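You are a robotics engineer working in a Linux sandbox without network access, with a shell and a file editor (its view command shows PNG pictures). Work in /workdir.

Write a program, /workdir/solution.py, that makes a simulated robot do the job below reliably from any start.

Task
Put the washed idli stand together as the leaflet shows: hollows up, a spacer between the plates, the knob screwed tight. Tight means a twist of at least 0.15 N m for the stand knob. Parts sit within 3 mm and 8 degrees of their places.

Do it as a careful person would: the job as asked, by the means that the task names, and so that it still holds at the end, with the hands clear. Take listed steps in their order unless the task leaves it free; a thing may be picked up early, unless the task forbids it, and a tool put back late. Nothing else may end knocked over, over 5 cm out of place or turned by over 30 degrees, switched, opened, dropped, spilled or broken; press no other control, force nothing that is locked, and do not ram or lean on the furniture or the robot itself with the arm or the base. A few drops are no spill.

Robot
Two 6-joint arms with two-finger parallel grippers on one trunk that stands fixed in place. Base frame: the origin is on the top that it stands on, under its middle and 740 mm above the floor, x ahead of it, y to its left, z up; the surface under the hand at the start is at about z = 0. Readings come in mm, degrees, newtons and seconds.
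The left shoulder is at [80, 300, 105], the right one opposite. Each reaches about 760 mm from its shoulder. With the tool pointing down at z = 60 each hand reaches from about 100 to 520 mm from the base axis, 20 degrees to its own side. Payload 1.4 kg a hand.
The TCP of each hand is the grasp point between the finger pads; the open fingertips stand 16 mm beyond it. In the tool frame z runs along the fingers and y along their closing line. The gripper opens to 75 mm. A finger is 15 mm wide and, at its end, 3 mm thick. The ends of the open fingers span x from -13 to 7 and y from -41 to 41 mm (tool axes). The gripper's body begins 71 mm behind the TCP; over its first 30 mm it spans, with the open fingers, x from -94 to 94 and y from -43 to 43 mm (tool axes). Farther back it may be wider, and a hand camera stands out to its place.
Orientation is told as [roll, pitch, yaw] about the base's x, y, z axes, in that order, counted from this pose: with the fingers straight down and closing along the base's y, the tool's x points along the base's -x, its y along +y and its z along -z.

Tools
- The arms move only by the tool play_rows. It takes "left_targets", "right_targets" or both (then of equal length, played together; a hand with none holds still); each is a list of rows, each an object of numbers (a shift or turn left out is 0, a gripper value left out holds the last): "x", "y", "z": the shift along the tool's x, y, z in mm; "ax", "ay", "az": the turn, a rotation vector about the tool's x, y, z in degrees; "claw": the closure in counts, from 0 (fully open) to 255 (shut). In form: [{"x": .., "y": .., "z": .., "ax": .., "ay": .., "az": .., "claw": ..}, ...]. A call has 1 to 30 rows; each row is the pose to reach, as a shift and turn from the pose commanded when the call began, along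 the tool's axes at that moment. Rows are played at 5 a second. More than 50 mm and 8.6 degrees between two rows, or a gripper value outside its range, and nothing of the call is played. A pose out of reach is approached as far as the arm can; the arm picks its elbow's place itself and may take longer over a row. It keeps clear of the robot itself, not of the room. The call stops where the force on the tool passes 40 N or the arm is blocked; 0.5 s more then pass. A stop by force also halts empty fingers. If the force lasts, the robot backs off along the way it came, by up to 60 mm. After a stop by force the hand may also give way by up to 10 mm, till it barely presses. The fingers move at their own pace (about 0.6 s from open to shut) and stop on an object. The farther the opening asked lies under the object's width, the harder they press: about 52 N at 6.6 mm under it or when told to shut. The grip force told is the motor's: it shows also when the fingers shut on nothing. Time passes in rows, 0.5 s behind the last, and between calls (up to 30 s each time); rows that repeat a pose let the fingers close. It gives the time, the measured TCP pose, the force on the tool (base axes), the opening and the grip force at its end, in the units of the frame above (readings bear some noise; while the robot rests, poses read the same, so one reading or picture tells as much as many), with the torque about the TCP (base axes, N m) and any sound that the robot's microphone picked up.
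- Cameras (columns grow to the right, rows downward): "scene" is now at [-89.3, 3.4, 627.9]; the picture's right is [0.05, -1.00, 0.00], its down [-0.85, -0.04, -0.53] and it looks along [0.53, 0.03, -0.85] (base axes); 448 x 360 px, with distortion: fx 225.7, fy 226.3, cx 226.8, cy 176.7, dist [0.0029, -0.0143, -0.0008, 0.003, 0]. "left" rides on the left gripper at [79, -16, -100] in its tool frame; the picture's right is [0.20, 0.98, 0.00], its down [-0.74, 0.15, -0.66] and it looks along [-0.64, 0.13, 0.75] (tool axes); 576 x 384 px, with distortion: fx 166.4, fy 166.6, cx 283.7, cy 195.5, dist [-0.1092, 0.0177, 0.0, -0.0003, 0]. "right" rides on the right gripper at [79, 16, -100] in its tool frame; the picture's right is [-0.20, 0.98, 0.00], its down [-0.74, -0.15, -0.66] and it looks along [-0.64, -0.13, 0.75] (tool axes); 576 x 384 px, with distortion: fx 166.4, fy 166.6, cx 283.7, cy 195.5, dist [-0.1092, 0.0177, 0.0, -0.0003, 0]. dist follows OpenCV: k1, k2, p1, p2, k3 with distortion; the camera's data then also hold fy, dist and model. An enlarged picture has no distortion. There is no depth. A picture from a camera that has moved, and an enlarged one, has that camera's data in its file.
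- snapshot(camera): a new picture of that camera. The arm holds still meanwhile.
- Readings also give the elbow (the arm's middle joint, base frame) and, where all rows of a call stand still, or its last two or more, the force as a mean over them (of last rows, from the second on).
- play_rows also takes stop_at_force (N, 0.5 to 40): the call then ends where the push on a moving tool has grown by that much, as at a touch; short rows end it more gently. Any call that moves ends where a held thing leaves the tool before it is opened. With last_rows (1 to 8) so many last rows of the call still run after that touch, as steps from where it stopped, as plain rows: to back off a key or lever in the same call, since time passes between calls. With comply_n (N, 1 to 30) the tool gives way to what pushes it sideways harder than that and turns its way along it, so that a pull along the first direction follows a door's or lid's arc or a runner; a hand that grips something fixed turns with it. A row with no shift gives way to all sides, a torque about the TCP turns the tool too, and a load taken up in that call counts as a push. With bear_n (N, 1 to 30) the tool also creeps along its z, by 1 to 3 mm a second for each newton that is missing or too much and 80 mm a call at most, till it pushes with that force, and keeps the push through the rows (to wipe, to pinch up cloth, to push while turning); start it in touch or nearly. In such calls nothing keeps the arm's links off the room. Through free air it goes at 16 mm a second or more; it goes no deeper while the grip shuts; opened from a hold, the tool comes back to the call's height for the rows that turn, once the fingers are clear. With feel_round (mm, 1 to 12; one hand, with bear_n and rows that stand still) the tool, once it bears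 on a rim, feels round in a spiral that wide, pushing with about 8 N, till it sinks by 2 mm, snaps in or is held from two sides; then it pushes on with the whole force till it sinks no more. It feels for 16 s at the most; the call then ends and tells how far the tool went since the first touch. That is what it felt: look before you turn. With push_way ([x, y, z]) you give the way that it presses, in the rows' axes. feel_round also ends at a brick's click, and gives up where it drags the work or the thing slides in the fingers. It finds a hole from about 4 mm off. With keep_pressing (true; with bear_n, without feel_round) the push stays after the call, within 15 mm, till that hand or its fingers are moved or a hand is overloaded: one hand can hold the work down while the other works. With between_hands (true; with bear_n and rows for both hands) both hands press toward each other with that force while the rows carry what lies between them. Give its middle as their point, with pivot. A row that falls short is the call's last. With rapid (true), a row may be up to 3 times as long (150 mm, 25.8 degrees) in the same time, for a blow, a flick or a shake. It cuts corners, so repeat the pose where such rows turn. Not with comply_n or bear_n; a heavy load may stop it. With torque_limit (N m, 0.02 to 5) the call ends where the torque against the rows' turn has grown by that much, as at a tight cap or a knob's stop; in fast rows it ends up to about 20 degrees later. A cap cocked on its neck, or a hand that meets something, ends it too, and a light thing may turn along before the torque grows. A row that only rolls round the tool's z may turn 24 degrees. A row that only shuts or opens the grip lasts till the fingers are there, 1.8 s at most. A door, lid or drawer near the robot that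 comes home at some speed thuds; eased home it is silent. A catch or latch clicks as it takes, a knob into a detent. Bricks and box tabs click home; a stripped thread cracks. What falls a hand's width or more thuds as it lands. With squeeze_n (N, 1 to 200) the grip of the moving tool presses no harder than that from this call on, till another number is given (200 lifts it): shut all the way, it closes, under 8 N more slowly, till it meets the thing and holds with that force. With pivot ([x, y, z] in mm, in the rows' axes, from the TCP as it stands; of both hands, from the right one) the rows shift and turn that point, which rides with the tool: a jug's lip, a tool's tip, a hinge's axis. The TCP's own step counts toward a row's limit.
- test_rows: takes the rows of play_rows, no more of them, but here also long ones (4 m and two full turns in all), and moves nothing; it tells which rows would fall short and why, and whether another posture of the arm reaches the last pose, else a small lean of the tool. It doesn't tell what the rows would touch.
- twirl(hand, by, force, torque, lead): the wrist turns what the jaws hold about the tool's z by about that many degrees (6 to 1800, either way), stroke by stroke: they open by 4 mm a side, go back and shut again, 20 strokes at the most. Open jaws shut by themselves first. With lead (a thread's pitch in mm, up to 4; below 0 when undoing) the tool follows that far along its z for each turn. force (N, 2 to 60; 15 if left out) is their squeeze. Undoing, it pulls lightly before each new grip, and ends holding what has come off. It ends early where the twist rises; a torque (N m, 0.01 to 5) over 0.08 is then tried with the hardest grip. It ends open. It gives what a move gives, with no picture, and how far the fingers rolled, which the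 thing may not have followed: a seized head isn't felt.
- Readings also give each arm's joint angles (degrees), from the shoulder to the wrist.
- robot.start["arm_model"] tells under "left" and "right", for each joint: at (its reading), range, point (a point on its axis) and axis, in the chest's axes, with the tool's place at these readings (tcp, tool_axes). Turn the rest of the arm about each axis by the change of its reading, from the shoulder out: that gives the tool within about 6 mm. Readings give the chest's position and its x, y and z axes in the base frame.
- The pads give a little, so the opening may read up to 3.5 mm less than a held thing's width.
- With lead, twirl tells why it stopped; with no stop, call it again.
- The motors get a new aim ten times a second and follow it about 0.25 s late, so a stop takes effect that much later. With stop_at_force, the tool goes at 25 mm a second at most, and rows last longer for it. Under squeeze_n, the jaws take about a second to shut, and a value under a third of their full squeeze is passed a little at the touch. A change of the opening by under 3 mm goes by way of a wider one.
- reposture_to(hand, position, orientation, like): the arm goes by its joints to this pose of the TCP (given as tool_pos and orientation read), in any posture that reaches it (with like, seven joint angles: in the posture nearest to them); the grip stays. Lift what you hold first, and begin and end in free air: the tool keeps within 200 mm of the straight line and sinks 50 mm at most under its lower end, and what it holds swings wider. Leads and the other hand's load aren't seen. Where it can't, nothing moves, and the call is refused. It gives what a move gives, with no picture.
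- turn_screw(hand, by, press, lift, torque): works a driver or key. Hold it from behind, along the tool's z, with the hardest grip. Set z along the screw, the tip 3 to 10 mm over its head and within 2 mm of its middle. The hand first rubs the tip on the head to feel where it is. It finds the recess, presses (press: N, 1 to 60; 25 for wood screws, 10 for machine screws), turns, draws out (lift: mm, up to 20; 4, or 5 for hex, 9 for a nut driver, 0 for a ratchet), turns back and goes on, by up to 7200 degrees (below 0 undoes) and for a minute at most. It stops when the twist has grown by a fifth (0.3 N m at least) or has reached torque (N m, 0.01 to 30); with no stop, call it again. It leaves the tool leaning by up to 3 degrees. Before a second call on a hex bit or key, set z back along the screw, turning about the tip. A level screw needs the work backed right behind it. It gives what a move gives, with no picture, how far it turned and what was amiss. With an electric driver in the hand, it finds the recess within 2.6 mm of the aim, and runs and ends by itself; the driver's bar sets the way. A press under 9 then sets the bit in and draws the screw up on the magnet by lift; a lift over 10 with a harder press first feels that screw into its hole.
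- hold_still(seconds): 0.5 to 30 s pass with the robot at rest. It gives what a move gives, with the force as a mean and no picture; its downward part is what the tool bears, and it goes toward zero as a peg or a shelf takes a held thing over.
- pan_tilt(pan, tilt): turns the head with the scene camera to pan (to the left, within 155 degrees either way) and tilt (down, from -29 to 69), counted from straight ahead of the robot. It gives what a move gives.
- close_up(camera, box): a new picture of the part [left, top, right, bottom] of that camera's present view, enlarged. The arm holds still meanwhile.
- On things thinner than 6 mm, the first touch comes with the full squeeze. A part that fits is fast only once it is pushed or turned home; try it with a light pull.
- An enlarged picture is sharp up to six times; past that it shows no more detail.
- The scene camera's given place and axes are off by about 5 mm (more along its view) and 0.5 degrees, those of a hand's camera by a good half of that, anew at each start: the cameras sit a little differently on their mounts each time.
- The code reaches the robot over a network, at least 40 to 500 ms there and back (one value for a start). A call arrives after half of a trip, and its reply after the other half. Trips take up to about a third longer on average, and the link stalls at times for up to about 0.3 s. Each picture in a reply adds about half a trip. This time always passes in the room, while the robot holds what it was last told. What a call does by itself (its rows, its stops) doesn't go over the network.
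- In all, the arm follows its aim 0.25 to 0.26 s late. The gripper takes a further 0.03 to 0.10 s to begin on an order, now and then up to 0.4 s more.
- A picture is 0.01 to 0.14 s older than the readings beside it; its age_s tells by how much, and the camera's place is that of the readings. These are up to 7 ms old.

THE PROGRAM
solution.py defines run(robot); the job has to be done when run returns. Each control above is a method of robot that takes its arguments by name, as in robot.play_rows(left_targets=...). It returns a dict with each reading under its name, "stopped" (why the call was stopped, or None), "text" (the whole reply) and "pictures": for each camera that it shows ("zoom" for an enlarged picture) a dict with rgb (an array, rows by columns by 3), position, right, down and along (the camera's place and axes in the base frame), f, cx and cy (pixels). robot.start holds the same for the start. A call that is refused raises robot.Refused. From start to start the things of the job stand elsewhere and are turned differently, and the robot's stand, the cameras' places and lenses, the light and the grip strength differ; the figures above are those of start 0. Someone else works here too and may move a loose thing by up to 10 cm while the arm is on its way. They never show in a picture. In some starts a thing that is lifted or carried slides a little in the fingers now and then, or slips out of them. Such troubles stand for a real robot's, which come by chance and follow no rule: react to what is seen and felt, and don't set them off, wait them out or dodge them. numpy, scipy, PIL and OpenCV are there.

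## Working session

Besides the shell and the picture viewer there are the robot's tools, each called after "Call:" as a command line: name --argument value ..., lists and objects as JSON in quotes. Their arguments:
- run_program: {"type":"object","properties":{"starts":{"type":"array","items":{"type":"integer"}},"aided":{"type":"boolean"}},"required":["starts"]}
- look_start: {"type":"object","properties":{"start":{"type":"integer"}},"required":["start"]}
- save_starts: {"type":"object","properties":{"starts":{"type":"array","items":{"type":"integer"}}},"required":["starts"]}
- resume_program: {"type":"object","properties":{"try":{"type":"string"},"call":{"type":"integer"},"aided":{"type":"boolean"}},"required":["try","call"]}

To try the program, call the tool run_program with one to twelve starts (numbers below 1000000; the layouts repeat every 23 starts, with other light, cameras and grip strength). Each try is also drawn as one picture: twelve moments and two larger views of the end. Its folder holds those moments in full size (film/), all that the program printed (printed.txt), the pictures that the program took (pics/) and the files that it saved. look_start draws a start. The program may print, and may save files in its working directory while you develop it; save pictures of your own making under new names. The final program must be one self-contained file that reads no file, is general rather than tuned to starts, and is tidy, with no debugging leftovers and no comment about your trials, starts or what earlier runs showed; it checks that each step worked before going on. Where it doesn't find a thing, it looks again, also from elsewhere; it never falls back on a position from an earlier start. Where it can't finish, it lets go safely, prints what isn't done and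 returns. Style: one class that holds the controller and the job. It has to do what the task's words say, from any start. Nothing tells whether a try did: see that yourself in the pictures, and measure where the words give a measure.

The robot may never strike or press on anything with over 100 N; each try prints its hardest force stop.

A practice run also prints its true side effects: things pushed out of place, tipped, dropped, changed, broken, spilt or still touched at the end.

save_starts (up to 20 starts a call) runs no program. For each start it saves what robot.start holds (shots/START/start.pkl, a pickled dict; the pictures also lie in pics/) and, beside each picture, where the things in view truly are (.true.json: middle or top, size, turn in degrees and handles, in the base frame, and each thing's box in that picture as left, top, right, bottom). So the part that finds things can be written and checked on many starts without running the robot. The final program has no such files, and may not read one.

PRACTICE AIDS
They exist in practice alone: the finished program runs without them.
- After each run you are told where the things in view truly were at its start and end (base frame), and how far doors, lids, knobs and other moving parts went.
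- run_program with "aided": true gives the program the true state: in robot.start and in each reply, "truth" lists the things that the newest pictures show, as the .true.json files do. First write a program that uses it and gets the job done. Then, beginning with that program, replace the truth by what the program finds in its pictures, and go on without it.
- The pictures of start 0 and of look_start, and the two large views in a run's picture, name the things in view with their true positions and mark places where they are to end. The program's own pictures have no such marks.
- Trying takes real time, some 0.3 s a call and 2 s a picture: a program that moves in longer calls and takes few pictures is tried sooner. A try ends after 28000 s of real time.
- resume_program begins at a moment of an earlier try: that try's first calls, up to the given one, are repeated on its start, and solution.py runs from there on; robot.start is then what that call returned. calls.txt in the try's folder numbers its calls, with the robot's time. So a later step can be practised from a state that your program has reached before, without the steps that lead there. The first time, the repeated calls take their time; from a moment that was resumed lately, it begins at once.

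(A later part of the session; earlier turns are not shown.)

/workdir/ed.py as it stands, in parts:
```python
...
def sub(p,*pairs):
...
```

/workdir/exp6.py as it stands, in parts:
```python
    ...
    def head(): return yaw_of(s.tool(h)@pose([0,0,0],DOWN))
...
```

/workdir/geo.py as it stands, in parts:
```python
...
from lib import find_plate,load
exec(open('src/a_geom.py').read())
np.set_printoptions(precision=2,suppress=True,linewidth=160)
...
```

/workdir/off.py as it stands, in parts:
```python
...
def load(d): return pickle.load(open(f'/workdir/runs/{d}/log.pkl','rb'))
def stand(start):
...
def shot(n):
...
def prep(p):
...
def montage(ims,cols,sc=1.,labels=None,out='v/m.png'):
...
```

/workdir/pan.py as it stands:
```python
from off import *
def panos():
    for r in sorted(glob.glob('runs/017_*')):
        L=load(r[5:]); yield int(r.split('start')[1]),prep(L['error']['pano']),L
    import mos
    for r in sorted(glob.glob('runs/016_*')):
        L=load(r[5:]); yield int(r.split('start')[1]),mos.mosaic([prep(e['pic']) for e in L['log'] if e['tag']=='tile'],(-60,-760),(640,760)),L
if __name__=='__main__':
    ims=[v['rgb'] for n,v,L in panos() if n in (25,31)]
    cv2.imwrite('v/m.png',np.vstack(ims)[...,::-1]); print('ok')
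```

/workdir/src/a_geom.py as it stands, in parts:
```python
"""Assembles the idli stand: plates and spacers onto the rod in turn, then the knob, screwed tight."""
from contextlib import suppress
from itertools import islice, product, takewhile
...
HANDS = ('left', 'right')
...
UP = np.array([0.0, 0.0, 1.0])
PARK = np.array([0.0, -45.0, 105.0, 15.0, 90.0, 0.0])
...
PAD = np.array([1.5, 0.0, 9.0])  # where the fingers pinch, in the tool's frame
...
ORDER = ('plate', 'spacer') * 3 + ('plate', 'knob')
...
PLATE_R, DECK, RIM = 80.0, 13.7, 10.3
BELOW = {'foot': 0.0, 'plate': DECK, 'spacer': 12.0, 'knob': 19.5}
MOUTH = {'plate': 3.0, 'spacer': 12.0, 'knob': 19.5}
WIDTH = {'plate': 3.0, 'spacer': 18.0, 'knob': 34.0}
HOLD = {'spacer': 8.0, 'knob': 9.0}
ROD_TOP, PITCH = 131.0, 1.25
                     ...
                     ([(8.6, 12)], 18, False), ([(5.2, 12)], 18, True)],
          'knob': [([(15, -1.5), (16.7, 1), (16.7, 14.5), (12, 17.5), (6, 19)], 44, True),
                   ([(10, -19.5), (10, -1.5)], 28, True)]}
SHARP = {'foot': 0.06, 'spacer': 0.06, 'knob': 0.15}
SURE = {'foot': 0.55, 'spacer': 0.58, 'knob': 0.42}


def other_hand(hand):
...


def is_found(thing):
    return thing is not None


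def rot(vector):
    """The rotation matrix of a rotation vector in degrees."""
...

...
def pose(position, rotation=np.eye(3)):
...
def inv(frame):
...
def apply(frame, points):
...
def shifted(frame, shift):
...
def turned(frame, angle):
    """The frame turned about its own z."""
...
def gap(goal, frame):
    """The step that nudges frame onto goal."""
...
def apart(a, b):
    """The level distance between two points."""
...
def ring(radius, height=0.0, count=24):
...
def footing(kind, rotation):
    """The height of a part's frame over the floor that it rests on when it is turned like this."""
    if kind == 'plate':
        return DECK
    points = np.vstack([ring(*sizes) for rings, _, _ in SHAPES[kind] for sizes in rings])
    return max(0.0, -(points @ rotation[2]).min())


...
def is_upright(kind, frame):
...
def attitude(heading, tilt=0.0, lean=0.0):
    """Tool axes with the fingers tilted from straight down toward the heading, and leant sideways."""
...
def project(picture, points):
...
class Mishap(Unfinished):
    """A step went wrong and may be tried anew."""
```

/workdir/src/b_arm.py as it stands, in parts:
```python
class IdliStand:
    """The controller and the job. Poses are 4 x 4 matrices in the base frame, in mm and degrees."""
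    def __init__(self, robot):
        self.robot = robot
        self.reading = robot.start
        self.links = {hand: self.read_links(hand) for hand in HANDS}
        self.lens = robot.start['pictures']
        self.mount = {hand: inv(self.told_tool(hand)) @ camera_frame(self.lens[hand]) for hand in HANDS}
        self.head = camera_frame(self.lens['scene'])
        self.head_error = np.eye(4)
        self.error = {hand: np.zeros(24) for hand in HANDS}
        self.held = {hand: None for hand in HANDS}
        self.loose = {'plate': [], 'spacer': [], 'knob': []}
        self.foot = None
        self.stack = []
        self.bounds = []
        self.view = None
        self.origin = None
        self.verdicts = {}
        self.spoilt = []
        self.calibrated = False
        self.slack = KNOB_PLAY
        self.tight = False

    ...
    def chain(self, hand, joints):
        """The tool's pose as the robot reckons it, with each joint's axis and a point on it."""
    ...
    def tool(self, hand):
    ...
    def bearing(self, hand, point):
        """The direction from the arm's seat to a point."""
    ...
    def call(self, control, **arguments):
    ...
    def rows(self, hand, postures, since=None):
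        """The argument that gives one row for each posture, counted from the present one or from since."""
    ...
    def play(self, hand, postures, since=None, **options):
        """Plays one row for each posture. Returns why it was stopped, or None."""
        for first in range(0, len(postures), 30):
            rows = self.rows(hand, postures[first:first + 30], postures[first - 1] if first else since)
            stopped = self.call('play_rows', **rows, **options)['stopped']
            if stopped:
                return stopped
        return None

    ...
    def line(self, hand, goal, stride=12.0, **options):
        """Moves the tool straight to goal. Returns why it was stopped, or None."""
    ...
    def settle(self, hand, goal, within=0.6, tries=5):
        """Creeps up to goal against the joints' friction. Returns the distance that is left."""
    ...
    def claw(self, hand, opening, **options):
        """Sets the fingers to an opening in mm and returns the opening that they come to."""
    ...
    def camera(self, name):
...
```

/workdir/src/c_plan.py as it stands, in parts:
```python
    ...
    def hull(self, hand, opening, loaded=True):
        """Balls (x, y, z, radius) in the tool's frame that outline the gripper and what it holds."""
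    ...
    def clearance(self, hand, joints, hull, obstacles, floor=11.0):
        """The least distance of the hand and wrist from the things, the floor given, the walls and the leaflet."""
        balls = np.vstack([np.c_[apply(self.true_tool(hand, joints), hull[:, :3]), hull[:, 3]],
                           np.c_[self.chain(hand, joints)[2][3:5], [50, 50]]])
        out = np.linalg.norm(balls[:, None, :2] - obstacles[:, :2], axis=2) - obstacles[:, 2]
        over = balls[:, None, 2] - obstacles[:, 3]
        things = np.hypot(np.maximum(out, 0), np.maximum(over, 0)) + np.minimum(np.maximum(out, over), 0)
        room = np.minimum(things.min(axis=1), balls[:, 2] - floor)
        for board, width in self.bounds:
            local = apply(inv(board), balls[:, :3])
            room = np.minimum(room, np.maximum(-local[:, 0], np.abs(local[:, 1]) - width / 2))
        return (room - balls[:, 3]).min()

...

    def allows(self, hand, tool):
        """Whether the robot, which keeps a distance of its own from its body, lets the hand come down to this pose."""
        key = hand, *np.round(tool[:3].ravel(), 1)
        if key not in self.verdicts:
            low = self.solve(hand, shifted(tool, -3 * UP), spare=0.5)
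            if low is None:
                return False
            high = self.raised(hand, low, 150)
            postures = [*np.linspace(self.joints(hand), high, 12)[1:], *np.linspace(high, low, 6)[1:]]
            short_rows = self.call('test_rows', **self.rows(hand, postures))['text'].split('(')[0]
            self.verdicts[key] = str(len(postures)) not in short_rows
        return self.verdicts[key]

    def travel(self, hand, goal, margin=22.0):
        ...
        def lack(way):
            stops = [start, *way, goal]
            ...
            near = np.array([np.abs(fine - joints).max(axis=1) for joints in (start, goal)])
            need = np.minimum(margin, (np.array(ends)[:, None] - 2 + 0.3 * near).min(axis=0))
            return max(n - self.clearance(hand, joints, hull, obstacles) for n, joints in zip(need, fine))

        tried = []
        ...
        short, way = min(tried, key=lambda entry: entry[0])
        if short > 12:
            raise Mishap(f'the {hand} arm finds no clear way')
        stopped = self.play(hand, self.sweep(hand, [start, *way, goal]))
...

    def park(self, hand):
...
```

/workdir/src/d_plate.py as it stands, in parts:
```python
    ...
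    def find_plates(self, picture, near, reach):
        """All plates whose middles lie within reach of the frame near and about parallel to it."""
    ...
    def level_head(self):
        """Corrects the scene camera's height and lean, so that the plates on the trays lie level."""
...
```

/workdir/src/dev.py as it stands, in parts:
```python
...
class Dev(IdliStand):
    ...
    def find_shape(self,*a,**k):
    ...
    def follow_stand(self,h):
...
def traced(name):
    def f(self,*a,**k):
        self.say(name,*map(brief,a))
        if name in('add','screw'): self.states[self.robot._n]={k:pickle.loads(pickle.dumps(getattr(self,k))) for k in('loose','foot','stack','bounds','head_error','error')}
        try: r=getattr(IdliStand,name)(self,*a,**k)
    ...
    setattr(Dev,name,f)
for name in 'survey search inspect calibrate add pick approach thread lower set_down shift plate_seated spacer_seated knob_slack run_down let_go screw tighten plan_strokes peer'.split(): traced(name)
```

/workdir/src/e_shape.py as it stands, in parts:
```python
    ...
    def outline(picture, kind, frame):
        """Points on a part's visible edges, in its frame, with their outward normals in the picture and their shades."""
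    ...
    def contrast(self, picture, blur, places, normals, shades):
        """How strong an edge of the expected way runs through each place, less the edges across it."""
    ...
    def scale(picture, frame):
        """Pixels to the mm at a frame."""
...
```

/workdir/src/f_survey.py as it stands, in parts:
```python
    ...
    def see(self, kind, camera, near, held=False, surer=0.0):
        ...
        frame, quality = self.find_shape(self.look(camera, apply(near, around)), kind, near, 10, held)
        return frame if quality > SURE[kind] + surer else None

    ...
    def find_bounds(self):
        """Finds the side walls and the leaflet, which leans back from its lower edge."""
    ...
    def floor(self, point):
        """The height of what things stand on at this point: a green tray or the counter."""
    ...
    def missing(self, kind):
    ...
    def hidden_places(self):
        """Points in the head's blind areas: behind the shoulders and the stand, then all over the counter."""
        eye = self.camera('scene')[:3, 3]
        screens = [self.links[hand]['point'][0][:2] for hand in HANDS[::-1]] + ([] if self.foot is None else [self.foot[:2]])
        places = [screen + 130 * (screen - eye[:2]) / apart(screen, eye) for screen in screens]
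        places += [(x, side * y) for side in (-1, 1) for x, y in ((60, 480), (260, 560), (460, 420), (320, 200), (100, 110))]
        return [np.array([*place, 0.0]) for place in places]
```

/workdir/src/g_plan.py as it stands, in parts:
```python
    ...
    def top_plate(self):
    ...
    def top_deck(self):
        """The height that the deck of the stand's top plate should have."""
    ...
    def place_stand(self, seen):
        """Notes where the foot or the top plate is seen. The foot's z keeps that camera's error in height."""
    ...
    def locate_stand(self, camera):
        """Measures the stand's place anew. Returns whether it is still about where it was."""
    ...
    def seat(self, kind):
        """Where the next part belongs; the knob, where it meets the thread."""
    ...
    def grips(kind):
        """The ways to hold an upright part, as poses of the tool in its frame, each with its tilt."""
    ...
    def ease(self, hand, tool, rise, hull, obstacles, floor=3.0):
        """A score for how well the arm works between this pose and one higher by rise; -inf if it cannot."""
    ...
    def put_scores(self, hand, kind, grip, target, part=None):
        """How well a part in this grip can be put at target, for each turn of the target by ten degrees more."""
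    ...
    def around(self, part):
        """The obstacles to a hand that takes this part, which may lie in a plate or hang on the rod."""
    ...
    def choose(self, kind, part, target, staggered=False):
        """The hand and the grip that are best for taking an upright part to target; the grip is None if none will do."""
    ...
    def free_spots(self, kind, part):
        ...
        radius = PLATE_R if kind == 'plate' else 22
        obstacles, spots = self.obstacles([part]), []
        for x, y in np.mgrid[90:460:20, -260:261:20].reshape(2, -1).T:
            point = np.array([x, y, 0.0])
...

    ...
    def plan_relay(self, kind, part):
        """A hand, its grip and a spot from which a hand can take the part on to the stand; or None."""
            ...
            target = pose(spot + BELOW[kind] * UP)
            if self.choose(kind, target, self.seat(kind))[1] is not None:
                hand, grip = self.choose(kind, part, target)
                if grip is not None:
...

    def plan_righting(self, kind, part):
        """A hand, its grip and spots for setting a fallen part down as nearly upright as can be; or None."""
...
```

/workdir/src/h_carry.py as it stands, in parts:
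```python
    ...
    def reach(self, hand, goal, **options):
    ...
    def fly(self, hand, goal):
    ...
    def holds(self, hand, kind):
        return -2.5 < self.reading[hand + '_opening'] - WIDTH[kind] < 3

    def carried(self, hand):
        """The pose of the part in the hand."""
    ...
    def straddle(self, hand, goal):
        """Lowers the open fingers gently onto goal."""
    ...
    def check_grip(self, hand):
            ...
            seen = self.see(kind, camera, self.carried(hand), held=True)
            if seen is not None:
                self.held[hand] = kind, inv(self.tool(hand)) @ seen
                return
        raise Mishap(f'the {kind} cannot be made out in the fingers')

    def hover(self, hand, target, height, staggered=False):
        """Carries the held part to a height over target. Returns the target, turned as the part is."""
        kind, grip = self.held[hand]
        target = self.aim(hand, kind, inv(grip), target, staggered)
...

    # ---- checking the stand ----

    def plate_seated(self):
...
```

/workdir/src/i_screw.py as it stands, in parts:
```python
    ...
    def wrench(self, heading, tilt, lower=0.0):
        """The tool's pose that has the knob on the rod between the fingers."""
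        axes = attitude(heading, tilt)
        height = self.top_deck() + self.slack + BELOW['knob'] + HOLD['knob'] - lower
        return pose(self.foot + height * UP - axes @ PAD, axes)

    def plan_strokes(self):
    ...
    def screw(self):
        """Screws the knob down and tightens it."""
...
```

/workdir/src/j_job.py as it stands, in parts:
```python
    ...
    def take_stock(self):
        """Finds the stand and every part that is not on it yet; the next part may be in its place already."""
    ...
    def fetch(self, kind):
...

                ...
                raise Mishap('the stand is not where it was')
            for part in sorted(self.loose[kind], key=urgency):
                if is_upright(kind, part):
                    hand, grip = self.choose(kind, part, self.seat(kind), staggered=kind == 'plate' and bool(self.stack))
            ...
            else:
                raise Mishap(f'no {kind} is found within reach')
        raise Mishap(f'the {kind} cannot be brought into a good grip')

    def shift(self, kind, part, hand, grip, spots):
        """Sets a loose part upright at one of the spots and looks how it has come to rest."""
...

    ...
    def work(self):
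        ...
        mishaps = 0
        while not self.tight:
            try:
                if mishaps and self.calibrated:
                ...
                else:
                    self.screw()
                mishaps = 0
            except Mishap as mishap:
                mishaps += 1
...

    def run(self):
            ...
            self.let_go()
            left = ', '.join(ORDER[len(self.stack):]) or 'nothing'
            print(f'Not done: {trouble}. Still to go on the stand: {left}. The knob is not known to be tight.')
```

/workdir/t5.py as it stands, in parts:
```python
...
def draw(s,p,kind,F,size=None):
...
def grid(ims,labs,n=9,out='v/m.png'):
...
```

```bash
cd /workdir && python3 - <<'E'
from off import *
L=load('020_start64'); ims=[];labs=[]
for e in L['log']:
    if 194<=e['n']<=198 or e['n']==148: ims.append(prep(e['pic'])['rgb']); labs.append('%d %s %s'%(e['n'],e['cam'],e['pic']['frame'][:3,3].round()))
montage(ims,3,0.8,labs)
E
tail -3 runs/020_start64/printed.txt
```

```text
Trying again: no spacer is found within reach.
Trying again: no spacer is found within reach.
Not done: no spacer is found within reach. Still to go on the stand: spacer, plate, knob. The knob is not known to be tight.
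```

View /workdir/v/m.png

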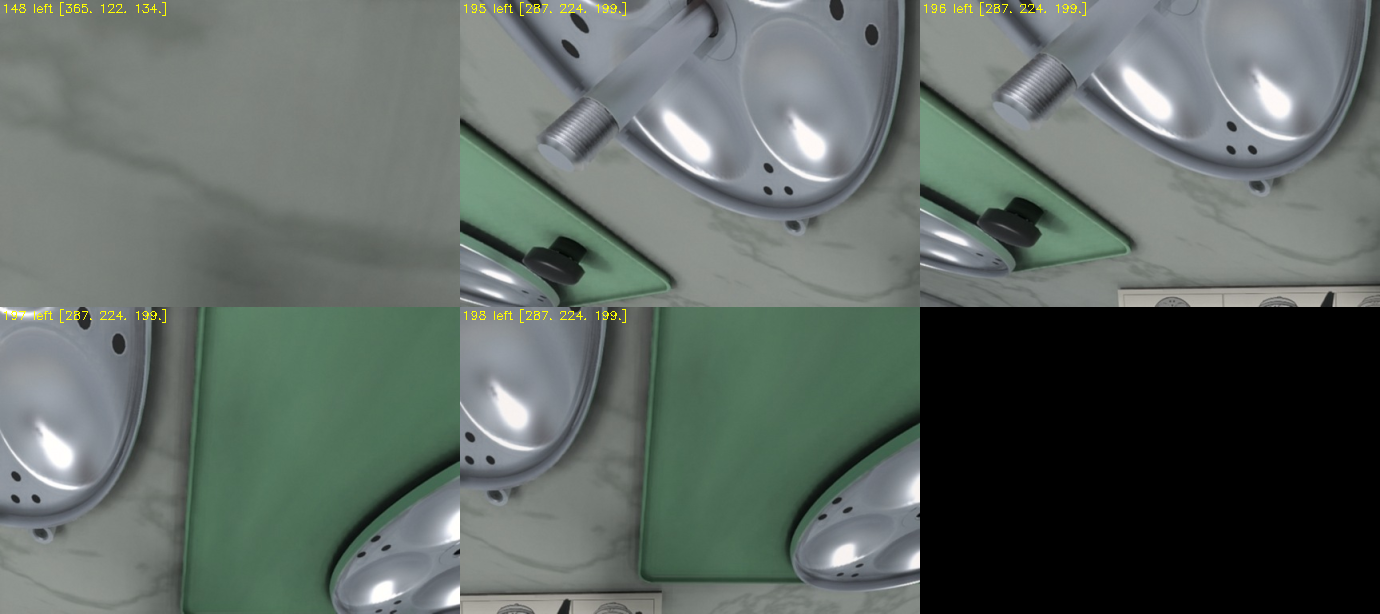

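```bash
cd /workdir && cat > t29.py <<'E'
from t5 import *
import re
ims=[];labs=[]
for d in sorted(glob.glob('runs/020_*')):
    L=load(d[5:]); s=stand(L['start'])
    for e in L['log']:
        if e['tag'] in sys.argv[1:] and e['cam']!='scene':
            kind=e['tag'].split(':')[0]; p=prep(e['pic']); F,q=s.find_shape(p,kind,e['near'],10,'held' in e['tag'])
            if q<float(sys.argv[-1]): ims.append(draw(s,p,kind,F)); labs.append('%s %d q%.2f d%.1f'%(d[-2:],e['n'],q,np.linalg.norm(gap(F,e['near'])[:3])))
print(len(ims)); grid(ims[:36],labs,9)
E
OMP_NUM_THREADS=1 python3 t29.py knob knob:held 0.6
```

```text
31
```

View /workdir/v/m.png

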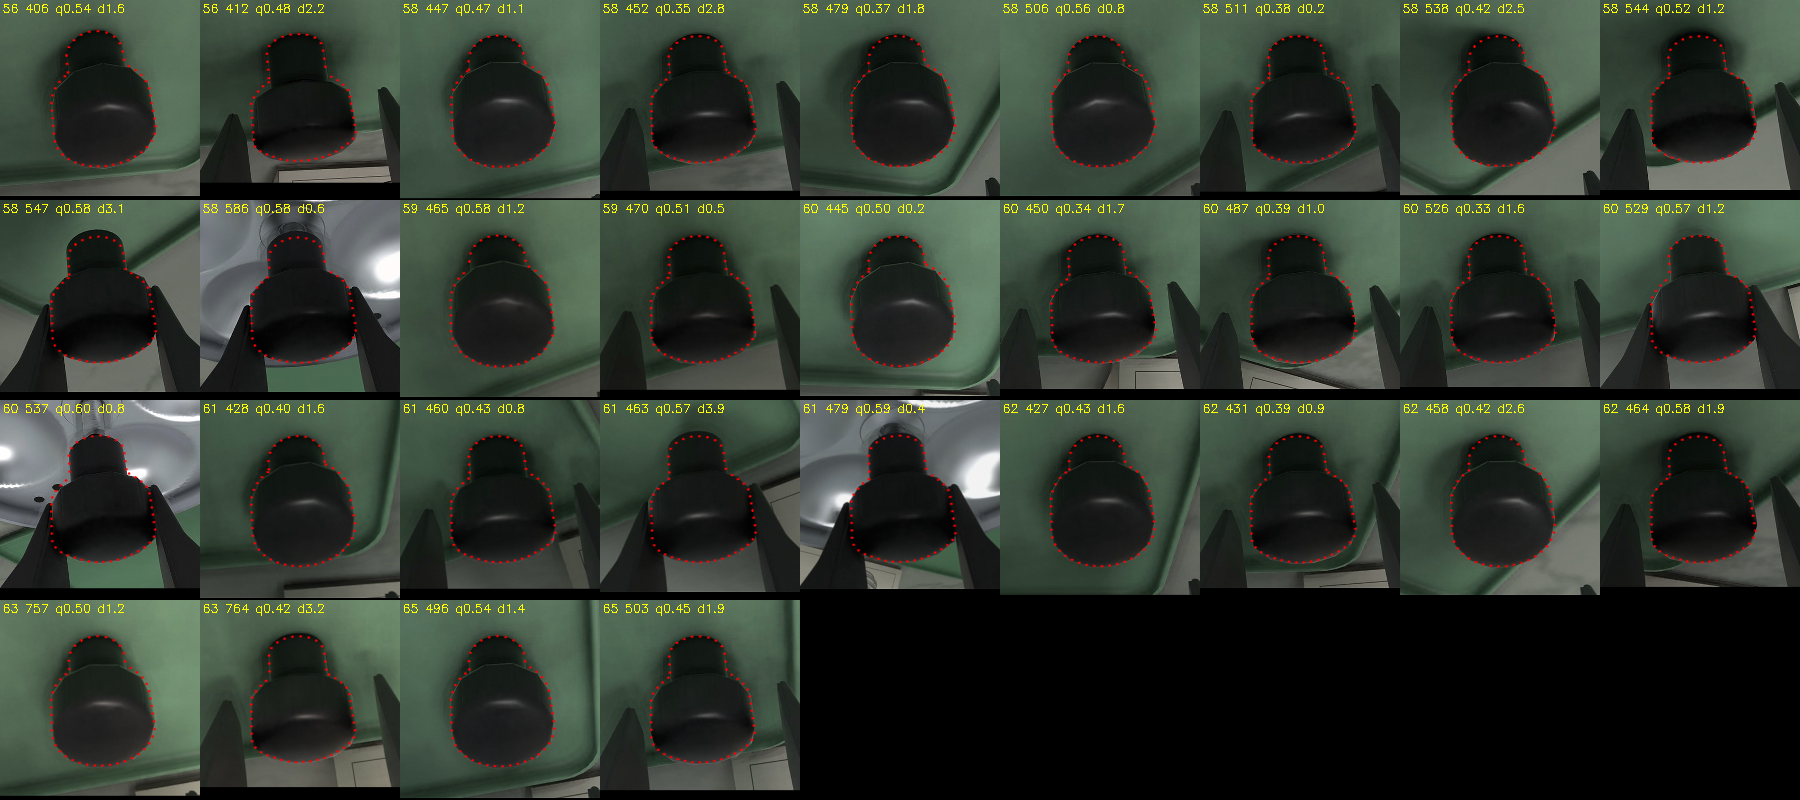

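```bash
cd /workdir && cat > t30.py <<'E'
from t5 import *
import off
G=IdliStand.outline.__globals__
data=[]
for d in sorted(glob.glob('runs/020_*')):
    L=load(d[5:]); s=stand(L['start'])
    for e in L['log']:
        if e['tag']=='knob' and e['cam']!='scene':
            p=prep(e['pic']); F,q=s.find_shape(p,'knob',e['near'],10)
            if q>.25: data.append([p,F,e['near']])
print(len(data))
def setp(x):
    G['SHAPES']['knob']=[([(x[0],x[1]),(x[2],x[3]),(x[2],x[4]),(x[5],x[6]),(x[7],x[8])],44,True),([(x[9],-19.5),(x[9],x[1])],28,True)]
def score(x):
    setp(x); out=[]
    for p,F,_ in data:
        pts,n,sh=s.outline(p,'knob',F); out.append(np.tanh(s.contrast(p,max(1.,round(.25*s.scale(p,F))),project(p,apply(F,pts))[None],n,sh)/.15).mean())
    return np.array(out)
x=np.array([15,-1.5,16.7,1,14.5,12,17.5,6,19,10.])
for it in range(5):
    for i in range(10):
        c=[(score(x+np.eye(10)[i]*dv).mean(),dv) for dv in (0,-.8,-.3,.3,.8)]; x[i]+=max(c)[1]
    setp(x)
    for e in data: e[1]=s.find_shape(e[0],'knob',e[2],10)[0]
    q=score(x); print(x,q.mean().round(3),np.sort(q)[:5],'dz',np.mean([gap(e[1],e[2])[2] for e in data]).round(2),flush=True)
E
OMP_NUM_THREADS=1 python3 t30.py
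```

```text
28
[14.2 -1.5 16.4  1.8 14.8 12.  17.5  6.8 19.  10.8] 0.722 [0.56 0.58 0.63 0.64 0.66] dz 0.05
[13.9 -0.7 16.4  1.5 14.5 12.  17.5  7.1 19.  10.8] 0.75 [0.63 0.64 0.65 0.67 0.67] dz 0.12
[13.9 -0.4 16.4  1.5 14.5 12.  17.5  7.4 19.  10.8] 0.75 [0.64 0.64 0.65 0.67 0.67] dz 0.12
[14.2 -0.4 16.4  1.5 14.5 12.  17.5  7.4 19.  10.8] 0.75 [0.64 0.64 0.65 0.67 0.67] dz 0.12
[14.2 -0.4 16.4  1.5 14.5 12.  17.5  7.4 19.  10.8] 0.75 [0.64 0.64 0.65 0.67 0.67] dz 0.12
```

```bash
cd /workdir && for k in "spacer left  " "spacer right  " "spacer left held" "spacer right held" "knob left held" "knob right held" "foot left" "foot right" "foot scene" "spacer scene" "knob scene"; do echo "$k: $(cat runs/020_*/notes.txt | grep "see $k" | grep -o 'q[0-9.-]*$' | sort | tr '\n' ' ' | cut -c1-150)"; done
```

```text
spacer left  : q0.03 q0.59 q0.63 q0.67 q0.67 q0.68 q0.68 q0.69 q0.71 q0.72 q0.74 q0.75 q0.76 q0.77 q0.78 q0.78 q0.78 q0.79 q0.81 q0.86 q0.87 q0.90 q0.91 q0.92 q0.93 
spacer right  : q0.09 q0.10 q0.14 q0.55 q0.66 q0.69 q0.72 q0.73 q0.74 q0.74 q0.75 q0.77 q0.79 q0.79 q0.80 q0.82 q0.89 q0.91 q0.92 q0.93 q0.93 q0.94 q0.95 q0.95 q0.96 
spacer left held: q0.58 q0.65 q0.65 q0.66 q0.67 q0.67 q0.68 q0.69 q0.69 q0.70 q0.71 q0.72 q0.72 q0.73 q0.73 q0.73 q0.73 q0.74 q0.74 q0.74 q0.74 q0.74 q0.74 q0.74 q0.75 
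spacer right held: q0.69 q0.71 q0.71 q0.71 q0.72 q0.72 q0.73 q0.74 q0.74 q0.75 q0.76 q0.76 q0.76 q0.76 q0.77 q0.77 q0.77 q0.78 q0.78 q0.78 q0.79 q0.79 q0.79 q0.79 q0.79 
knob left held: 
knob right held: q0.57 q0.57 q0.57 q0.58 q0.58 q0.59 q0.62 q0.62 q0.62 q0.62 q0.62 q0.63 q0.63 q0.63 q0.63 q0.63 q0.63 q0.63 q0.64 q0.64 q0.64 q0.65 q0.65 q0.65 q0.66 
foot left: q0.36 q0.38 q0.40 q0.40 q0.42 q0.43 q0.43 q0.45 q0.54 
foot right: q0.41 q0.43 q0.44 q0.45 q0.61 
foot scene: q0.45 q0.45 q0.48 q0.48 q0.50 q0.51 q0.53 q0.53 q0.56 q0.59 q0.60 q0.63 q0.72 q0.82 q0.82 q0.82 q0.83 q0.83 q0.83 q0.83 q0.83 q0.90 q0.91 q0.91 q0.91 
spacer scene: q0.73 q0.74 q0.75 q0.75 q0.75 q0.75 q0.75 q0.75 q0.75 q0.75 q0.78 q0.78 q0.78 q0.78 q0.79 q0.79 q0.79 q0.79 q0.84 q0.85 q0.87 q0.87 q0.87 q0.88 q0.89 
knob scene: q0.05 q0.06 q0.06 q0.07 q0.08 q0.08 q0.08 q0.24 q0.71 q0.78 q0.78 q0.78 q0.78 q0.78 q0.78 q0.78 q0.79 q0.79 q0.79 q0.80 q0.80 q0.80 q0.81 q0.83 q0.83 
```

```bash
cd /workdir && cp -r src src_old3 && cat > p1.py <<'E'
from ed import *
sub('a_geom.py',
"""          'knob': [([(15, -1.5), (16.7, 1), (16.7, 14.5), (12, 17.5), (6, 19)], 44, True),
                   ([(10, -19.5), (10, -1.5)], 28, True)]}""",
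"""          'knob': [([(14.2, -0.4), (16.4, 1.5), (16.4, 14.5), (12, 17.5), (7.4, 19)], 44, True),
                   ([(10.8, -19.5), (10.8, -0.4)], 28, True)]}""",
"""SURE = {'foot': 0.55, 'spacer': 0.58, 'knob': 0.42}""",
"""SURE = {'foot': 0.55, 'spacer': 0.58, 'knob': 0.42}
SURE_FROM_HAND = {'foot': 0.55, 'spacer': 0.45, 'knob': 0.35}""",
"""'spacer': 18.0, 'knob': 34.0}""","""'spacer': 18.0, 'knob': 34.0, 'rod': 8.0}""",
"""def is_found(thing):""",
"""def behind(point, eye, distance):
    \"\"\"The place on the counter that lies this far behind a point, as seen from the eye.\"\"\"
    return (point + distance * (point - eye) / apart(point, eye)) * [1, 1, 0]


def is_found(thing):""")
sub('b_arm.py',
"""        self.head_error = np.eye(4)
""","""        self.head_error = np.eye(4)
        self.parked = {hand: apply(self.chain(hand, PARK)[0], [0, 0, -90]) for hand in HANDS}
""",
"""        self.foot = None
""","""        self.foot = None
        self.home = None
""",
"""            stopped = self.call('play_rows', **rows, **options)['stopped']
            if stopped:
                return stopped
""","""            reply = self.call('play_rows', **rows, **options)
            if reply['stopped'] or 'out of reach' in reply['text']:
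                return reply['stopped'] or 'out of reach'
""")
sub('c_plan.py',
'''"""The least distance of the hand and wrist from the things, the floor given, the walls and the leaflet."""''',
'''"""The least distance of hand, wrist and elbow from the things, the floor given, the bounds and the other hand."""''',
"np.c_[self.chain(hand, joints)[2][3:5], [50, 50]]])","np.c_[self.chain(hand, joints)[2][2:5], [62, 50, 50]]])",
"""        for board, width in self.bounds:
            local""","""        room = np.minimum(room, np.linalg.norm(balls[:, :3] - self.parked[other_hand(hand)], axis=1) - 165)
        for board, width in self.bounds:
            local""",
"""    def allows(self, hand, tool):
        \"\"\"Whether the robot, which keeps a distance of its own from its body, lets the hand come down to this pose.\"\"\"""",
"""    def short_rows(self, hand, postures):
        \"\"\"The numbers of the rows at which the robot, which keeps a distance of its own from its body, would fall short.\"\"\"
        verdict = self.call('test_rows', **self.rows(hand, postures))['text'].split('(')[0]
        return [int(number) for number in re.findall(r'\\d+', verdict)]

    def allows(self, hand, tool):
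        \"\"\"Whether the robot lets the hand come down to this pose.\"\"\"""",
"""            short_rows = self.call('test_rows', **self.rows(hand, postures))['text'].split('(')[0]
            self.verdicts[key] = str(len(postures)) not in short_rows
""","""            self.verdicts[key] = len(postures) not in self.short_rows(hand, postures)
""",
"""            return max(n - self.clearance(hand, joints, hull, obstacles) for n, joints in zip(need, fine))
""","""            short = max(n - self.clearance(hand, joints, hull, obstacles) for n, joints in zip(need, fine))
            return np.inf if short > 12 or self.short_rows(hand, fine[::-(len(fine) // 30 + 1)][::-1]) else short
""",
"""        if short > 12:
""","""        if short == np.inf:
""")
sub('a_geom.py',"from contextlib import suppress","import re\nfrom contextlib import suppress")
sub('f_survey.py',
"return frame if quality > SURE[kind] + surer else None","return frame if quality > (SURE if camera == 'scene' else SURE_FROM_HAND)[kind] + surer else None",
"""        eye = self.camera('scene')[:3, 3]
        screens = [self.links[hand]['point'][0][:2] for hand in HANDS[::-1]] + ([] if self.foot is None else [self.foot[:2]])
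        places = [screen + 130 * (screen - eye[:2]) / apart(screen, eye) for screen in screens]
        places += [(x, side * y) for side in (-1, 1) for x, y in ((60, 480), (260, 560), (460, 420), (320, 200), (100, 110))]
        return [np.array([*place, 0.0]) for place in places]
""","""        screens = [self.links[hand]['point'][0] for hand in HANDS[::-1]] + ([] if self.foot is None else [self.foot])
        others = [(x, side * y, 0.0) for side in (-1, 1) for x, y in ((60, 480), (260, 560), (460, 420), (320, 200), (100, 110))]
        return [behind(screen, self.head[:3, 3], 130) for screen in screens] + list(np.array(others))
""")
sub('g_plan.py',
"""        obstacles, spots = self.obstacles([part]), []
""","""        obstacles, spots = np.vstack([self.obstacles([part]), [*self.foot[:2], PLATE_R + 25, 0]]), []
""",
"""    def plan_righting(self""",
"""    @contextmanager
    def supposing(self, **state):
        \"\"\"Lets plans be made for another state of the job.\"\"\"
        actual = {name: getattr(self, name) for name in state}
        vars(self).update(state)
        try:
            yield
        finally:
            vars(self).update(actual)

    def within_reach(self, kind, part):
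        return self.choose(kind, part, self.seat(kind))[1] is not None

    def plan_carry(self, place):
        \"\"\"The hand, its heading and its tilt for carrying the stand straight to place; or None.\"\"\"
        options, obstacles = [], self.obstacles([self.foot])
        for hand, tilt, turn in product(HANDS, (22, 30, 38), range(-50, 51, 25)):
            heading = self.bearing(hand, (self.foot + place) / 2) + turn
            ends = [shifted(self.wrench(heading, tilt), shift) for shift in (0, place - self.foot)]
            score = sum(self.ease(hand, end, 28, self.hull(hand, 50), obstacles) for end in ends)
            options.append((score - apart(self.foot, self.links[hand]['point'][0]) / 100, hand, heading, tilt, ends))
        for score, hand, heading, tilt, ends in sorted(options, key=lambda option: -option[0]):
            if score > -np.inf and all(self.allows(hand, end) for end in ends):
                return hand, heading, tilt
        return None

    def stand_places(self, point):
        \"\"\"Places on the bare counter to which the stand has a clear way, those well away from the point first.\"\"\"
        obstacles, places = self.obstacles([self.foot]), []
        for x, y in np.mgrid[150:401:25, -175:176:25].reshape(2, -1).T:
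            way = np.linspace(self.foot, [x, y, self.foot[2]], 12)
            room = (np.linalg.norm(way[:, None, :2] - obstacles[:, :2], axis=2) - obstacles[:, 2]).min(axis=1) - PLATE_R
            gain = min(apart(way[-1], point), 230) - apart(self.foot, point)
            if gain > 25 and room[-1] > 15 and room.min() > min(room[0] - 1, 8) and not any(
                    self.floor(way[-1] + more) for more in ring(55, count=12)):
                places.append((0.3 * apart(way[-1], self.foot) - gain - min(room[-1], 50), way[-1]))
        return [place for _, place in sorted(places, key=lambda entry: entry[0])]

    def plan_room(self, kind, part):
        \"\"\"A place for the stand that leaves a hand room to take the part, or else the place farthest from it; or None.\"\"\"
        places = list(islice(filter(self.plan_carry, self.stand_places(part[:3, 3])), 6))
        for place in places if is_upright(kind, part) else ():
            with self.supposing(foot=place):
                if self.within_reach(kind, part):
                    return place
        return places[0] if places else None

    def plan_righting(self""",
"""            if self.choose(kind, target, self.seat(kind))[1] is not None:
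""","""            if self.within_reach(kind, target):
""")
sub('a_geom.py',"from contextlib import suppress","from contextlib import contextmanager, suppress")
sub('h_carry.py',
"return -2.5 < self.reading[hand + '_opening'] - WIDTH[kind] < 3","return max(0.5, WIDTH[kind] - 3.6) < self.reading[hand + '_opening'] < WIDTH[kind] + 3",
"""            if seen is not None:
                self.held[hand] = kind, inv(self.tool(hand)) @ seen
                return
""","""            if seen is not None:
                pinch = apply(self.tool(hand), PAD)
                slide = np.linalg.norm(apply(seen @ inv(self.carried(hand)), pinch) - pinch)
                self.held[hand] = (kind, inv(self.tool(hand)) @ seen) if slide < 14 else None
                if self.held[hand] is None:
                    raise Mishap(f'the {kind} slipped out of the fingers')
                return
""",
"""    # ---- checking the stand ----
""","""    def carry_stand(self, place):
        \"\"\"Lifts the stand a little by its top and sets it down at place.\"\"\"
        plan, top = self.plan_carry(place), 'knob' if len(self.stack) == len(ORDER) else 'rod'
        if plan is None:
            raise Mishap('no arm has room to carry the stand')
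        hand, heading, tilt = plan
        self.claw(hand, WIDTH[top] + 14)
        self.fly(hand, shifted(self.wrench(heading, tilt), 28 * UP))
        self.follow_stand(hand)
        self.straddle(hand, self.wrench(heading, tilt))
        self.claw(hand, 0, squeeze_n=200)
        start, shift = self.tool(hand), (place - self.foot) * [1, 1, 0]
        for way in (10 * UP, shift + 10 * UP, shift):
            if not self.holds(hand, top):
                raise Mishap('the stand is not between the fingers')
            self.reach(hand, shifted(start, way), stride=5)
            self.settle(hand, shifted(start, way), within=1.5, tries=4)
        self.claw(hand, WIDTH[top] + 14)
        self.line(hand, shifted(self.tool(hand), 28 * UP))
        self.place_stand(shifted(self.top_plate(), shift))
        self.park(hand)
        if not self.locate_stand('scene'):
            raise Mishap('the stand is not where it was set down')

    # ---- checking the stand ----
""")
sub('i_screw.py',
'''        """The tool's pose that has the knob on the rod between the fingers."""
        axes = attitude(heading, tilt)
        height = self.top_deck() + self.slack + BELOW['knob'] + HOLD['knob'] - lower
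        return pose(self.foot + height * UP - axes @ PAD, axes)
''','''        """The tool's pose that has the top of the stand between the fingers: the knob once it is on, else the rod."""
        axes = attitude(heading, tilt)
        knob = self.top_deck() + self.slack + BELOW['knob'] + HOLD['knob']
        return pose(self.foot + ((knob if len(self.stack) == len(ORDER) else ROD_TOP - 5.5) - lower) * UP - axes @ PAD, axes)
''')
sub('j_job.py',
"""            else:
                raise Mishap(f'no {kind} is found within reach')
""","""            else:
                self.make_room(kind)
""",
"""            for part in sorted(self.loose[kind], key=urgency):
""","""            if kind == 'plate':
                self.clear_stand()
            for part in sorted(self.loose[kind], key=urgency):
""",
"""    def shift(self""",
"""    def clear_stand(self):
        \"\"\"Sets aside the small parts that the next plate would put out of reach.\"\"\"
        for kind, part in [(kind, part) for kind in ('spacer', 'knob') for part in self.loose[kind]]:
            with self.supposing(stack=self.stack + [self.seat('plate')]):
                shut_in = apart(part[:3, 3], self.foot) < 200 and is_upright(kind, part) and not self.within_reach(kind, part)
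            move = self.plan_relay(kind, part) if shut_in else None
            if move is not None:
                self.shift(kind, part, *move)

    def make_room(self, kind):
        \"\"\"Carries the stand aside for the time being, where it may hide a part or keep the hands from it.\"\"\"
        parts = [part for part in self.loose[kind] if apart(part[:3, 3], self.foot) < 200]
        if self.missing(kind) > 0 and self.home is None:
            parts.append(pose(behind(self.foot, self.head[:3, 3], 110) + BELOW[kind] * UP))
        place = self.plan_room(kind, parts[0]) if parts and self.stack else None
        if place is None:
            raise Mishap(f'no {kind} is found within reach')
        self.home = self.foot if self.home is None else self.home
        self.carry_stand(place)
        self.take_stock()

    def shift(self""",
"""        while not self.tight:
""","""        while not self.tight or self.home is not None:
""",
"""                else:
                    self.screw()
""","""                elif not self.tight:
                    self.screw()
                else:
                    self.carry_stand(self.home)
                    self.home = None
""",
"""            left = ', '.join(ORDER[len(self.stack):]) or 'nothing'
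            print(f'Not done: {trouble}. Still to go on the stand: {left}. The knob is not known to be tight.')
""","""            left = [f'put on a {kind}' for kind in ORDER[len(self.stack):]]
            left += ['tighten the knob'] * (not self.tight) + ['carry the stand back'] * (self.home is not None)
            print(f'Not done, as {trouble}. Still to do: {", ".join(left)}.')
""")
E
python3 p1.py; sed -i "s/ plan_strokes peer'/ plan_strokes peer carry_stand make_room plan_room plan_relay plan_righting'/; s/'bounds','head_error','error')/'bounds','head_error','error','home','calibrated')/" src/dev.py; ./build.sh dbg.py; (OMP_NUM_THREADS=1 python3 t13.py 23 24 25 26 27 28 29 30 31 32 33 34 > /tmp/a.txt 2>&1 &  OMP_NUM_THREADS=1 python3 t13.py 35 36 37 38 39 40 41 42 43 44 45 > /tmp/b.txt 2>&1; wait); cat /tmp/a.txt /tmp/b.txt
```

```text
23 [442.  57.] pL22/0.0 sL22/0.0 pL22/0.0 sL22/0.0 pR30/0.0 sR38/0.0 pL22/0.0 kL30/0.0 | l 38 124 20s
24 [304. -78.] pR14/0.0 sL22/0.0 pL22/0.0 sR22/0.0 pR14/0.0 sL22/0.0 pL22/0.0 kR22/0.0 | r 22 124 21s
25 [160.  13.] pL14/0.0 RIGHT r [350.   0.] lean 26 pick tilt 20 pR14/0.0 sL22/0.0 pL14/0.0 sL38/0.0 pR14/0.0 kR22/0.0 | l 22 105 21s
26 [170. -24.] pR14/0.0 sR22/0.0 pL14/0.0 sL22/0.0 pR14/0.0 sR22/0.0 pL14/0.0 kR22/0.0 | r 22 112 21s
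27 [362. 124.] pL14/0.0 sL22/0.0 pL14/0.0 sL22/0.0 pL14/0.0 sR38/0.0 pR30/0.0 kL38/0.0 | l 22 124 20s
28 [300. -93.] pR14/0.0 sR22/0.0 pL22/0.0 sR22/0.0 pR14/0.0 sL22/0.0 pL22/0.0 kR22/0.0 | r 22 124 17s
29 [395. -74.] pR22/0.0 sR22/0.0 pR22/0.0 sR22/0.0 pL30/0.0 sL30/0.0 pR22/0.0 kR22/0.0 | r 22 124 21s
30 [ 366. -127.] pR14/0.0 sR22/0.0 pR14/0.0 sR22/0.0 pR30/0.0 sL38/0.0 pL30/0.0 kR22/0.0 | r 22 124 18s
31 [376. -60.] pR14/0.0 RIGHT r [190.   0.] lean 16 pick tilt 42 pL22/0.0 sR22/0.0 pR14/0.0 sL30/0.0 pL30/0.0 kR22/0.0 | r 22 124 19s
32 [425.  83.] pL22/0.0 sL22/0.0 pR38/0.0 sL22/0.0 pL22/0.0 sL22/0.0 pL22/0.0 kL30/0.0 | l 30 124 19s
33 [385.  74.] pL14/0.0 sL22/0.0 pL30/0.0 sL22/0.0 pL14/0.0 sR30/0.0 pR30/0.0 kR30/0.0 | l 22 124 19s
34 [ 260. -126.] pR14/0.0 sR38/0.0 pR14/0.0 sR38/0.0 pR14/0.0 sR22/0.0 pL22/0.0 kR22/0.0 | r 22 124 16s
35 [185. -63.] pR14/0.0 sR22/0.0 pL14/0.0 sL22/0.0 pR14/0.0 sL22/0.0 pL14/0.0 kR22/0.0 | r 22 124 20s
36 [ 273. -122.] pR14/0.0 sR22/0.0 pR22/0.0 sR22/0.0 pR14/0.0 sR22/0.0 pL22/0.0 kR22/0.0 | r 22 124 18s
37 [225.  72.] pL14/0.0 sL22/0.0 pL14/0.0 sR22/0.0 pR22/0.0 sL22/0.0 pL14/0.0 kR22/0.0 | l 22 124 18s
38 [261. -92.] pR14/0.0 sR22/0.0 pL22/0.0 sL30/0.0 pR14/0.0 sL30/0.0 pL22/0.0 kR22/0.0 | r 22 124 21s
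39 [169.  30.] pL14/0.0 sL22/0.0 pR14/0.0 sR22/0.0 pL14/0.0 sL38/0.0 pR14/0.0 kR22/0.0 | l 22 118 22s
40 [155. -50.] pL14/0.0 sL22/0.0 pR14/0.0 sL22/0.0 pL14/0.0 sR22/0.0 pR14/0.0 kR22/0.0 | r 22 118 16s
41 [307. 131.] pL14/0.0 sL22/0.0 pL14/0.0 sL38/0.0 pL14/0.0 sR38/0.0 pR30/0.0 kL30/0.0 | l 22 124 18s
42 [403. -57.] pR22/0.0 sR22/0.0 pR22/0.0 sR22/0.0 pL30/0.0 sL38/0.0 none kR22/0.0 | r 30 124 13s
43 [276. 134.] pL14/0.0 sL22/0.0 pL14/0.0 sL22/0.0 pL22/0.0 sR38/0.0 pR30/0.0 kR38/0.0 | l 22 124 19s
44 [447. -85.] pR22/0.0 sR30/0.0 pR22/0.0 sR22/0.0 pR38/0.0 sL38/0.0 pL38/0.0 kR22/0.0 | r 30 124 21s
45 [216. -81.] pR14/0.0 sR22/0.0 pR14/0.0 s FAIL [355. 262.] pL22/0.0 sR22/0.0 pR14/0.0 kR22/0.0 | r 22 124 42s
```

```bash
cd /workdir && cat > lay.py <<'E'
"""offline layouts from truth: layout(n) -> planner with stubbed robot checks"""
from t5 import *
import os
if not os.path.exists('lay.pkl'):
    out={}
    for n,v,L in panos():
        s=stand(L['start']); T=L['error']['T']; s.view=v
        s.loose['plate']=s.find_plates(v,pose([300,0,17.7]),900); before=s.camera('scene'); s.level_head(); v['frame']=s.camera('scene')@inv(before)@v['frame']
        s.find_bounds(); lf=[t for t in shot(n%23)[1] if 'leaf' in t['name']][0]['centre']
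        s.bounds=s.bounds[-1:]+[(pose([0,lf[1]+a*595,0],rot([0,0,a*90])),np.inf) for a in (1,-1)]
        foot=np.array([t['centre'] for t in T if 'foot' in t['name']][0])*[1,1,0.]
        loose={k:[pose(t['centre'],np.eye(3) if t['tilt']<20 else rot([0,0,t['yaw']+90])@rot([0,90,0])) for t in T if k in t['name']] for k in ('spacer','knob')}
        loose['plate']=[pose([*t['centre'][:2],17.7],rot([0,0,t['yaw']])) for t in T if 'plate' in t['name']]
        for k in ('rgb','gradients','grey'): v.pop(k,None)
        v['colour']=v['colour'].astype(np.uint8)
        out[n%23]=dict(start=L['start'],view=v,bounds=s.bounds,foot=foot,loose=loose,trays=[t for t in T if 'tray' in t['name']])
    pickle.dump(out,open('lay.pkl','wb'))
LAY=pickle.load(open('lay.pkl','rb'))
def layout(n):
    D=LAY[n]; s=stand(D['start']); s.allows=lambda h,t:True; s.short_rows=lambda h,p:[]
    s.view=dict(D['view'],colour=D['view']['colour'].astype(np.float32)); s.bounds=D['bounds']; s.foot=D['foot'].copy(); s.loose={k:list(v) for k,v in D['loose'].items()}
    return s
E
cat > t31.py <<'E'
from lay import *
s=layout(22); print(s.foot,{k:[p[:3,3] for p in v] for k,v in s.loose.items()},[b[0][:3,3] for b in s.bounds])
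for kind in ORDER[:3]:
    part=min(s.loose[kind],key=lambda p:apart(p[:3,3],s.foot)); s.loose[kind]=[p for p in s.loose[kind] if p is not part]; s.stack.append(s.seat(kind))
for part in s.loose['spacer']:
  for h in HANDS:
    print(part[:3,3],h,s.plan(h,'spacer',part,s.seat('spacer'))[0])
    for tilt,g in s.grips('spacer'):
        print('  ',tilt,'put',np.isfinite(s.put_scores(h,'spacer',g,s.seat('spacer'),part)).sum(),'pick',sum(np.isfinite(s.ease(h,part@turned(np.eye(4),10*k)@g,40,s.hull(h,34),s.around(part))) for k in range(36)))
E
OMP_NUM_THREADS=1 python3 t31.py
```

```text
[216. -81.   0.] {'spacer': [array([355., 262.,  16.]), array([ 327., -629.,   12.]), array([377.,  80.,  16.])], 'knob': [array([ 424., -359.,   24.])], 'plate': [array([240. , 156. ,  17.7]), array([ 241. , -399. ,   17.7]), array([466. , 256. ,  17.7]), array([ 404. , -505. ,   17.7])]} [array([ 536.99, -166.65,    0.  ]), array([  0., 335.,   0.]), array([   0., -855.,    0.])]
[355. 262.  16.] left -inf
   22 put 12 pick 0
   30 put 14 pick 0
   38 put 14 pick 0
[355. 262.  16.] right -inf
   22 put 16 pick 0
   30 put 16 pick 0
   38 put 15 pick 0
[ 327. -629.   12.] left -inf
   22 put 12 pick 0
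   30 put 14 pick 0
   38 put 14 pick 0
[ 327. -629.   12.] right 4.959397410531464
   22 put 16 pick 21
   30 put 16 pick 19
   38 put 15 pick 19
```

```bash
cd /workdir && python3 - <<'E'
s=open('lay.py').read()
s=s.replace("""        s.bounds=s.bounds[-1:]+[(pose([0,lf[1]+a*595,0],rot([0,0,a*90])),np.inf) for a in (1,-1)]
""","""        walls=[b for b in s.bounds if b[1]==np.inf]; mid=np.mean([b[0][1,3]-595*np.sign(b[0][1,3]) for b in walls]) if walls else lf[1]
        print(n%23,[b[0][1,3].round() for b in walls],lf[1],mid)
        s.bounds=s.bounds[-1:]+[(pose([0,mid+a*595,0],rot([0,0,a*90])),np.inf) for a in (1,-1)]
""")
open('lay.py','w').write(s)
E
rm lay.pkl; OMP_NUM_THREADS=1 python3 t31.py
```

```text
0 [np.float64(-540.0), np.float64(649.0)] 55.0 54.47837296954464
1 [np.float64(-642.0), np.float64(546.0)] -71.0 -48.033058765441865
2 [np.float64(-598.0), np.float64(592.0)] -38.0 -3.0072755119193744
3 [np.float64(-643.0), np.float64(547.0)] -50.0 -47.9458011673139
4 [np.float64(-543.0), np.float64(646.0)] 50.0 51.50774910927129
5 [np.float64(-648.0), np.float64(541.0)] -50.0 -53.2252300308229
6 [np.float64(-638.0), np.float64(552.0)] -75.0 -43.07584477019185
7 [np.float64(-642.0), np.float64(547.0)] -50.0 -47.7500540763657
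8 [np.float64(-647.0), np.float64(542.0)] -50.0 -52.259990589481276
9 [np.float64(-441.0), np.float64(749.0)] 76.0 153.97808281831104
10 [np.float64(-549.0), np.float64(641.0)] 50.0 45.789199606604654
11 [np.float64(-754.0), np.float64(439.0)] -200.0 -157.258530916438
12 [np.float64(544.0)] -50.0 -50.944553311159325
13 [np.float64(499.0)] -107.0 -95.57696011974349
14 [np.float64(-496.0)] 100.0 98.69865916114401
15 [np.float64(548.0)] -50.0 -47.295377757400956
16 [np.float64(-597.0), np.float64(594.0)] -11.0 -1.6735294789355635
17 [np.float64(540.0)] -68.0 -54.614524798185016
18 [np.float64(-539.0), np.float64(647.0)] 39.0 53.84594556917591
19 [np.float64(550.0)] -50.0 -45.28665672073316
20 [np.float64(-543.0)] 50.0 52.01451578615911
21 [np.float64(-591.0), np.float64(599.0)] 0.0 3.9096588292476895
22 [np.float64(448.0)] -260.0 -147.0
[216. -81.   0.] {'spacer': [array([355., 262.,  16.]), array([ 327., -629.,   12.]), array([377.,  80.,  16.])], 'knob': [array([ 424., -359.,   24.])], 'plate': [array([240. , 156. ,  17.7]), array([ 241. , -399. ,   17.7]), array([466. , 256. ,  17.7]), array([ 404. , -505. ,   17.7])]} [array([ 536.99, -166.65,    0.  ]), array([  0., 448.,   0.]), array([   0., -742.,    0.])]
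[355. 262.  16.] left 5.103325152404847
   22 put 12 pick 22
   30 put 14 pick 21
   38 put 14 pick 19
[355. 262.  16.] right -inf
   22 put 16 pick 0
   30 put 16 pick 0
   38 put 15 pick 0
[ 327. -629.   12.] left -inf
   22 put 12 pick 0
   30 put 14 pick 0
   38 put 14 pick 0
[ 327. -629.   12.] right 4.959397410531464
   22 put 16 pick 21
   30 put 16 pick 18
   38 put 15 pick 17
```

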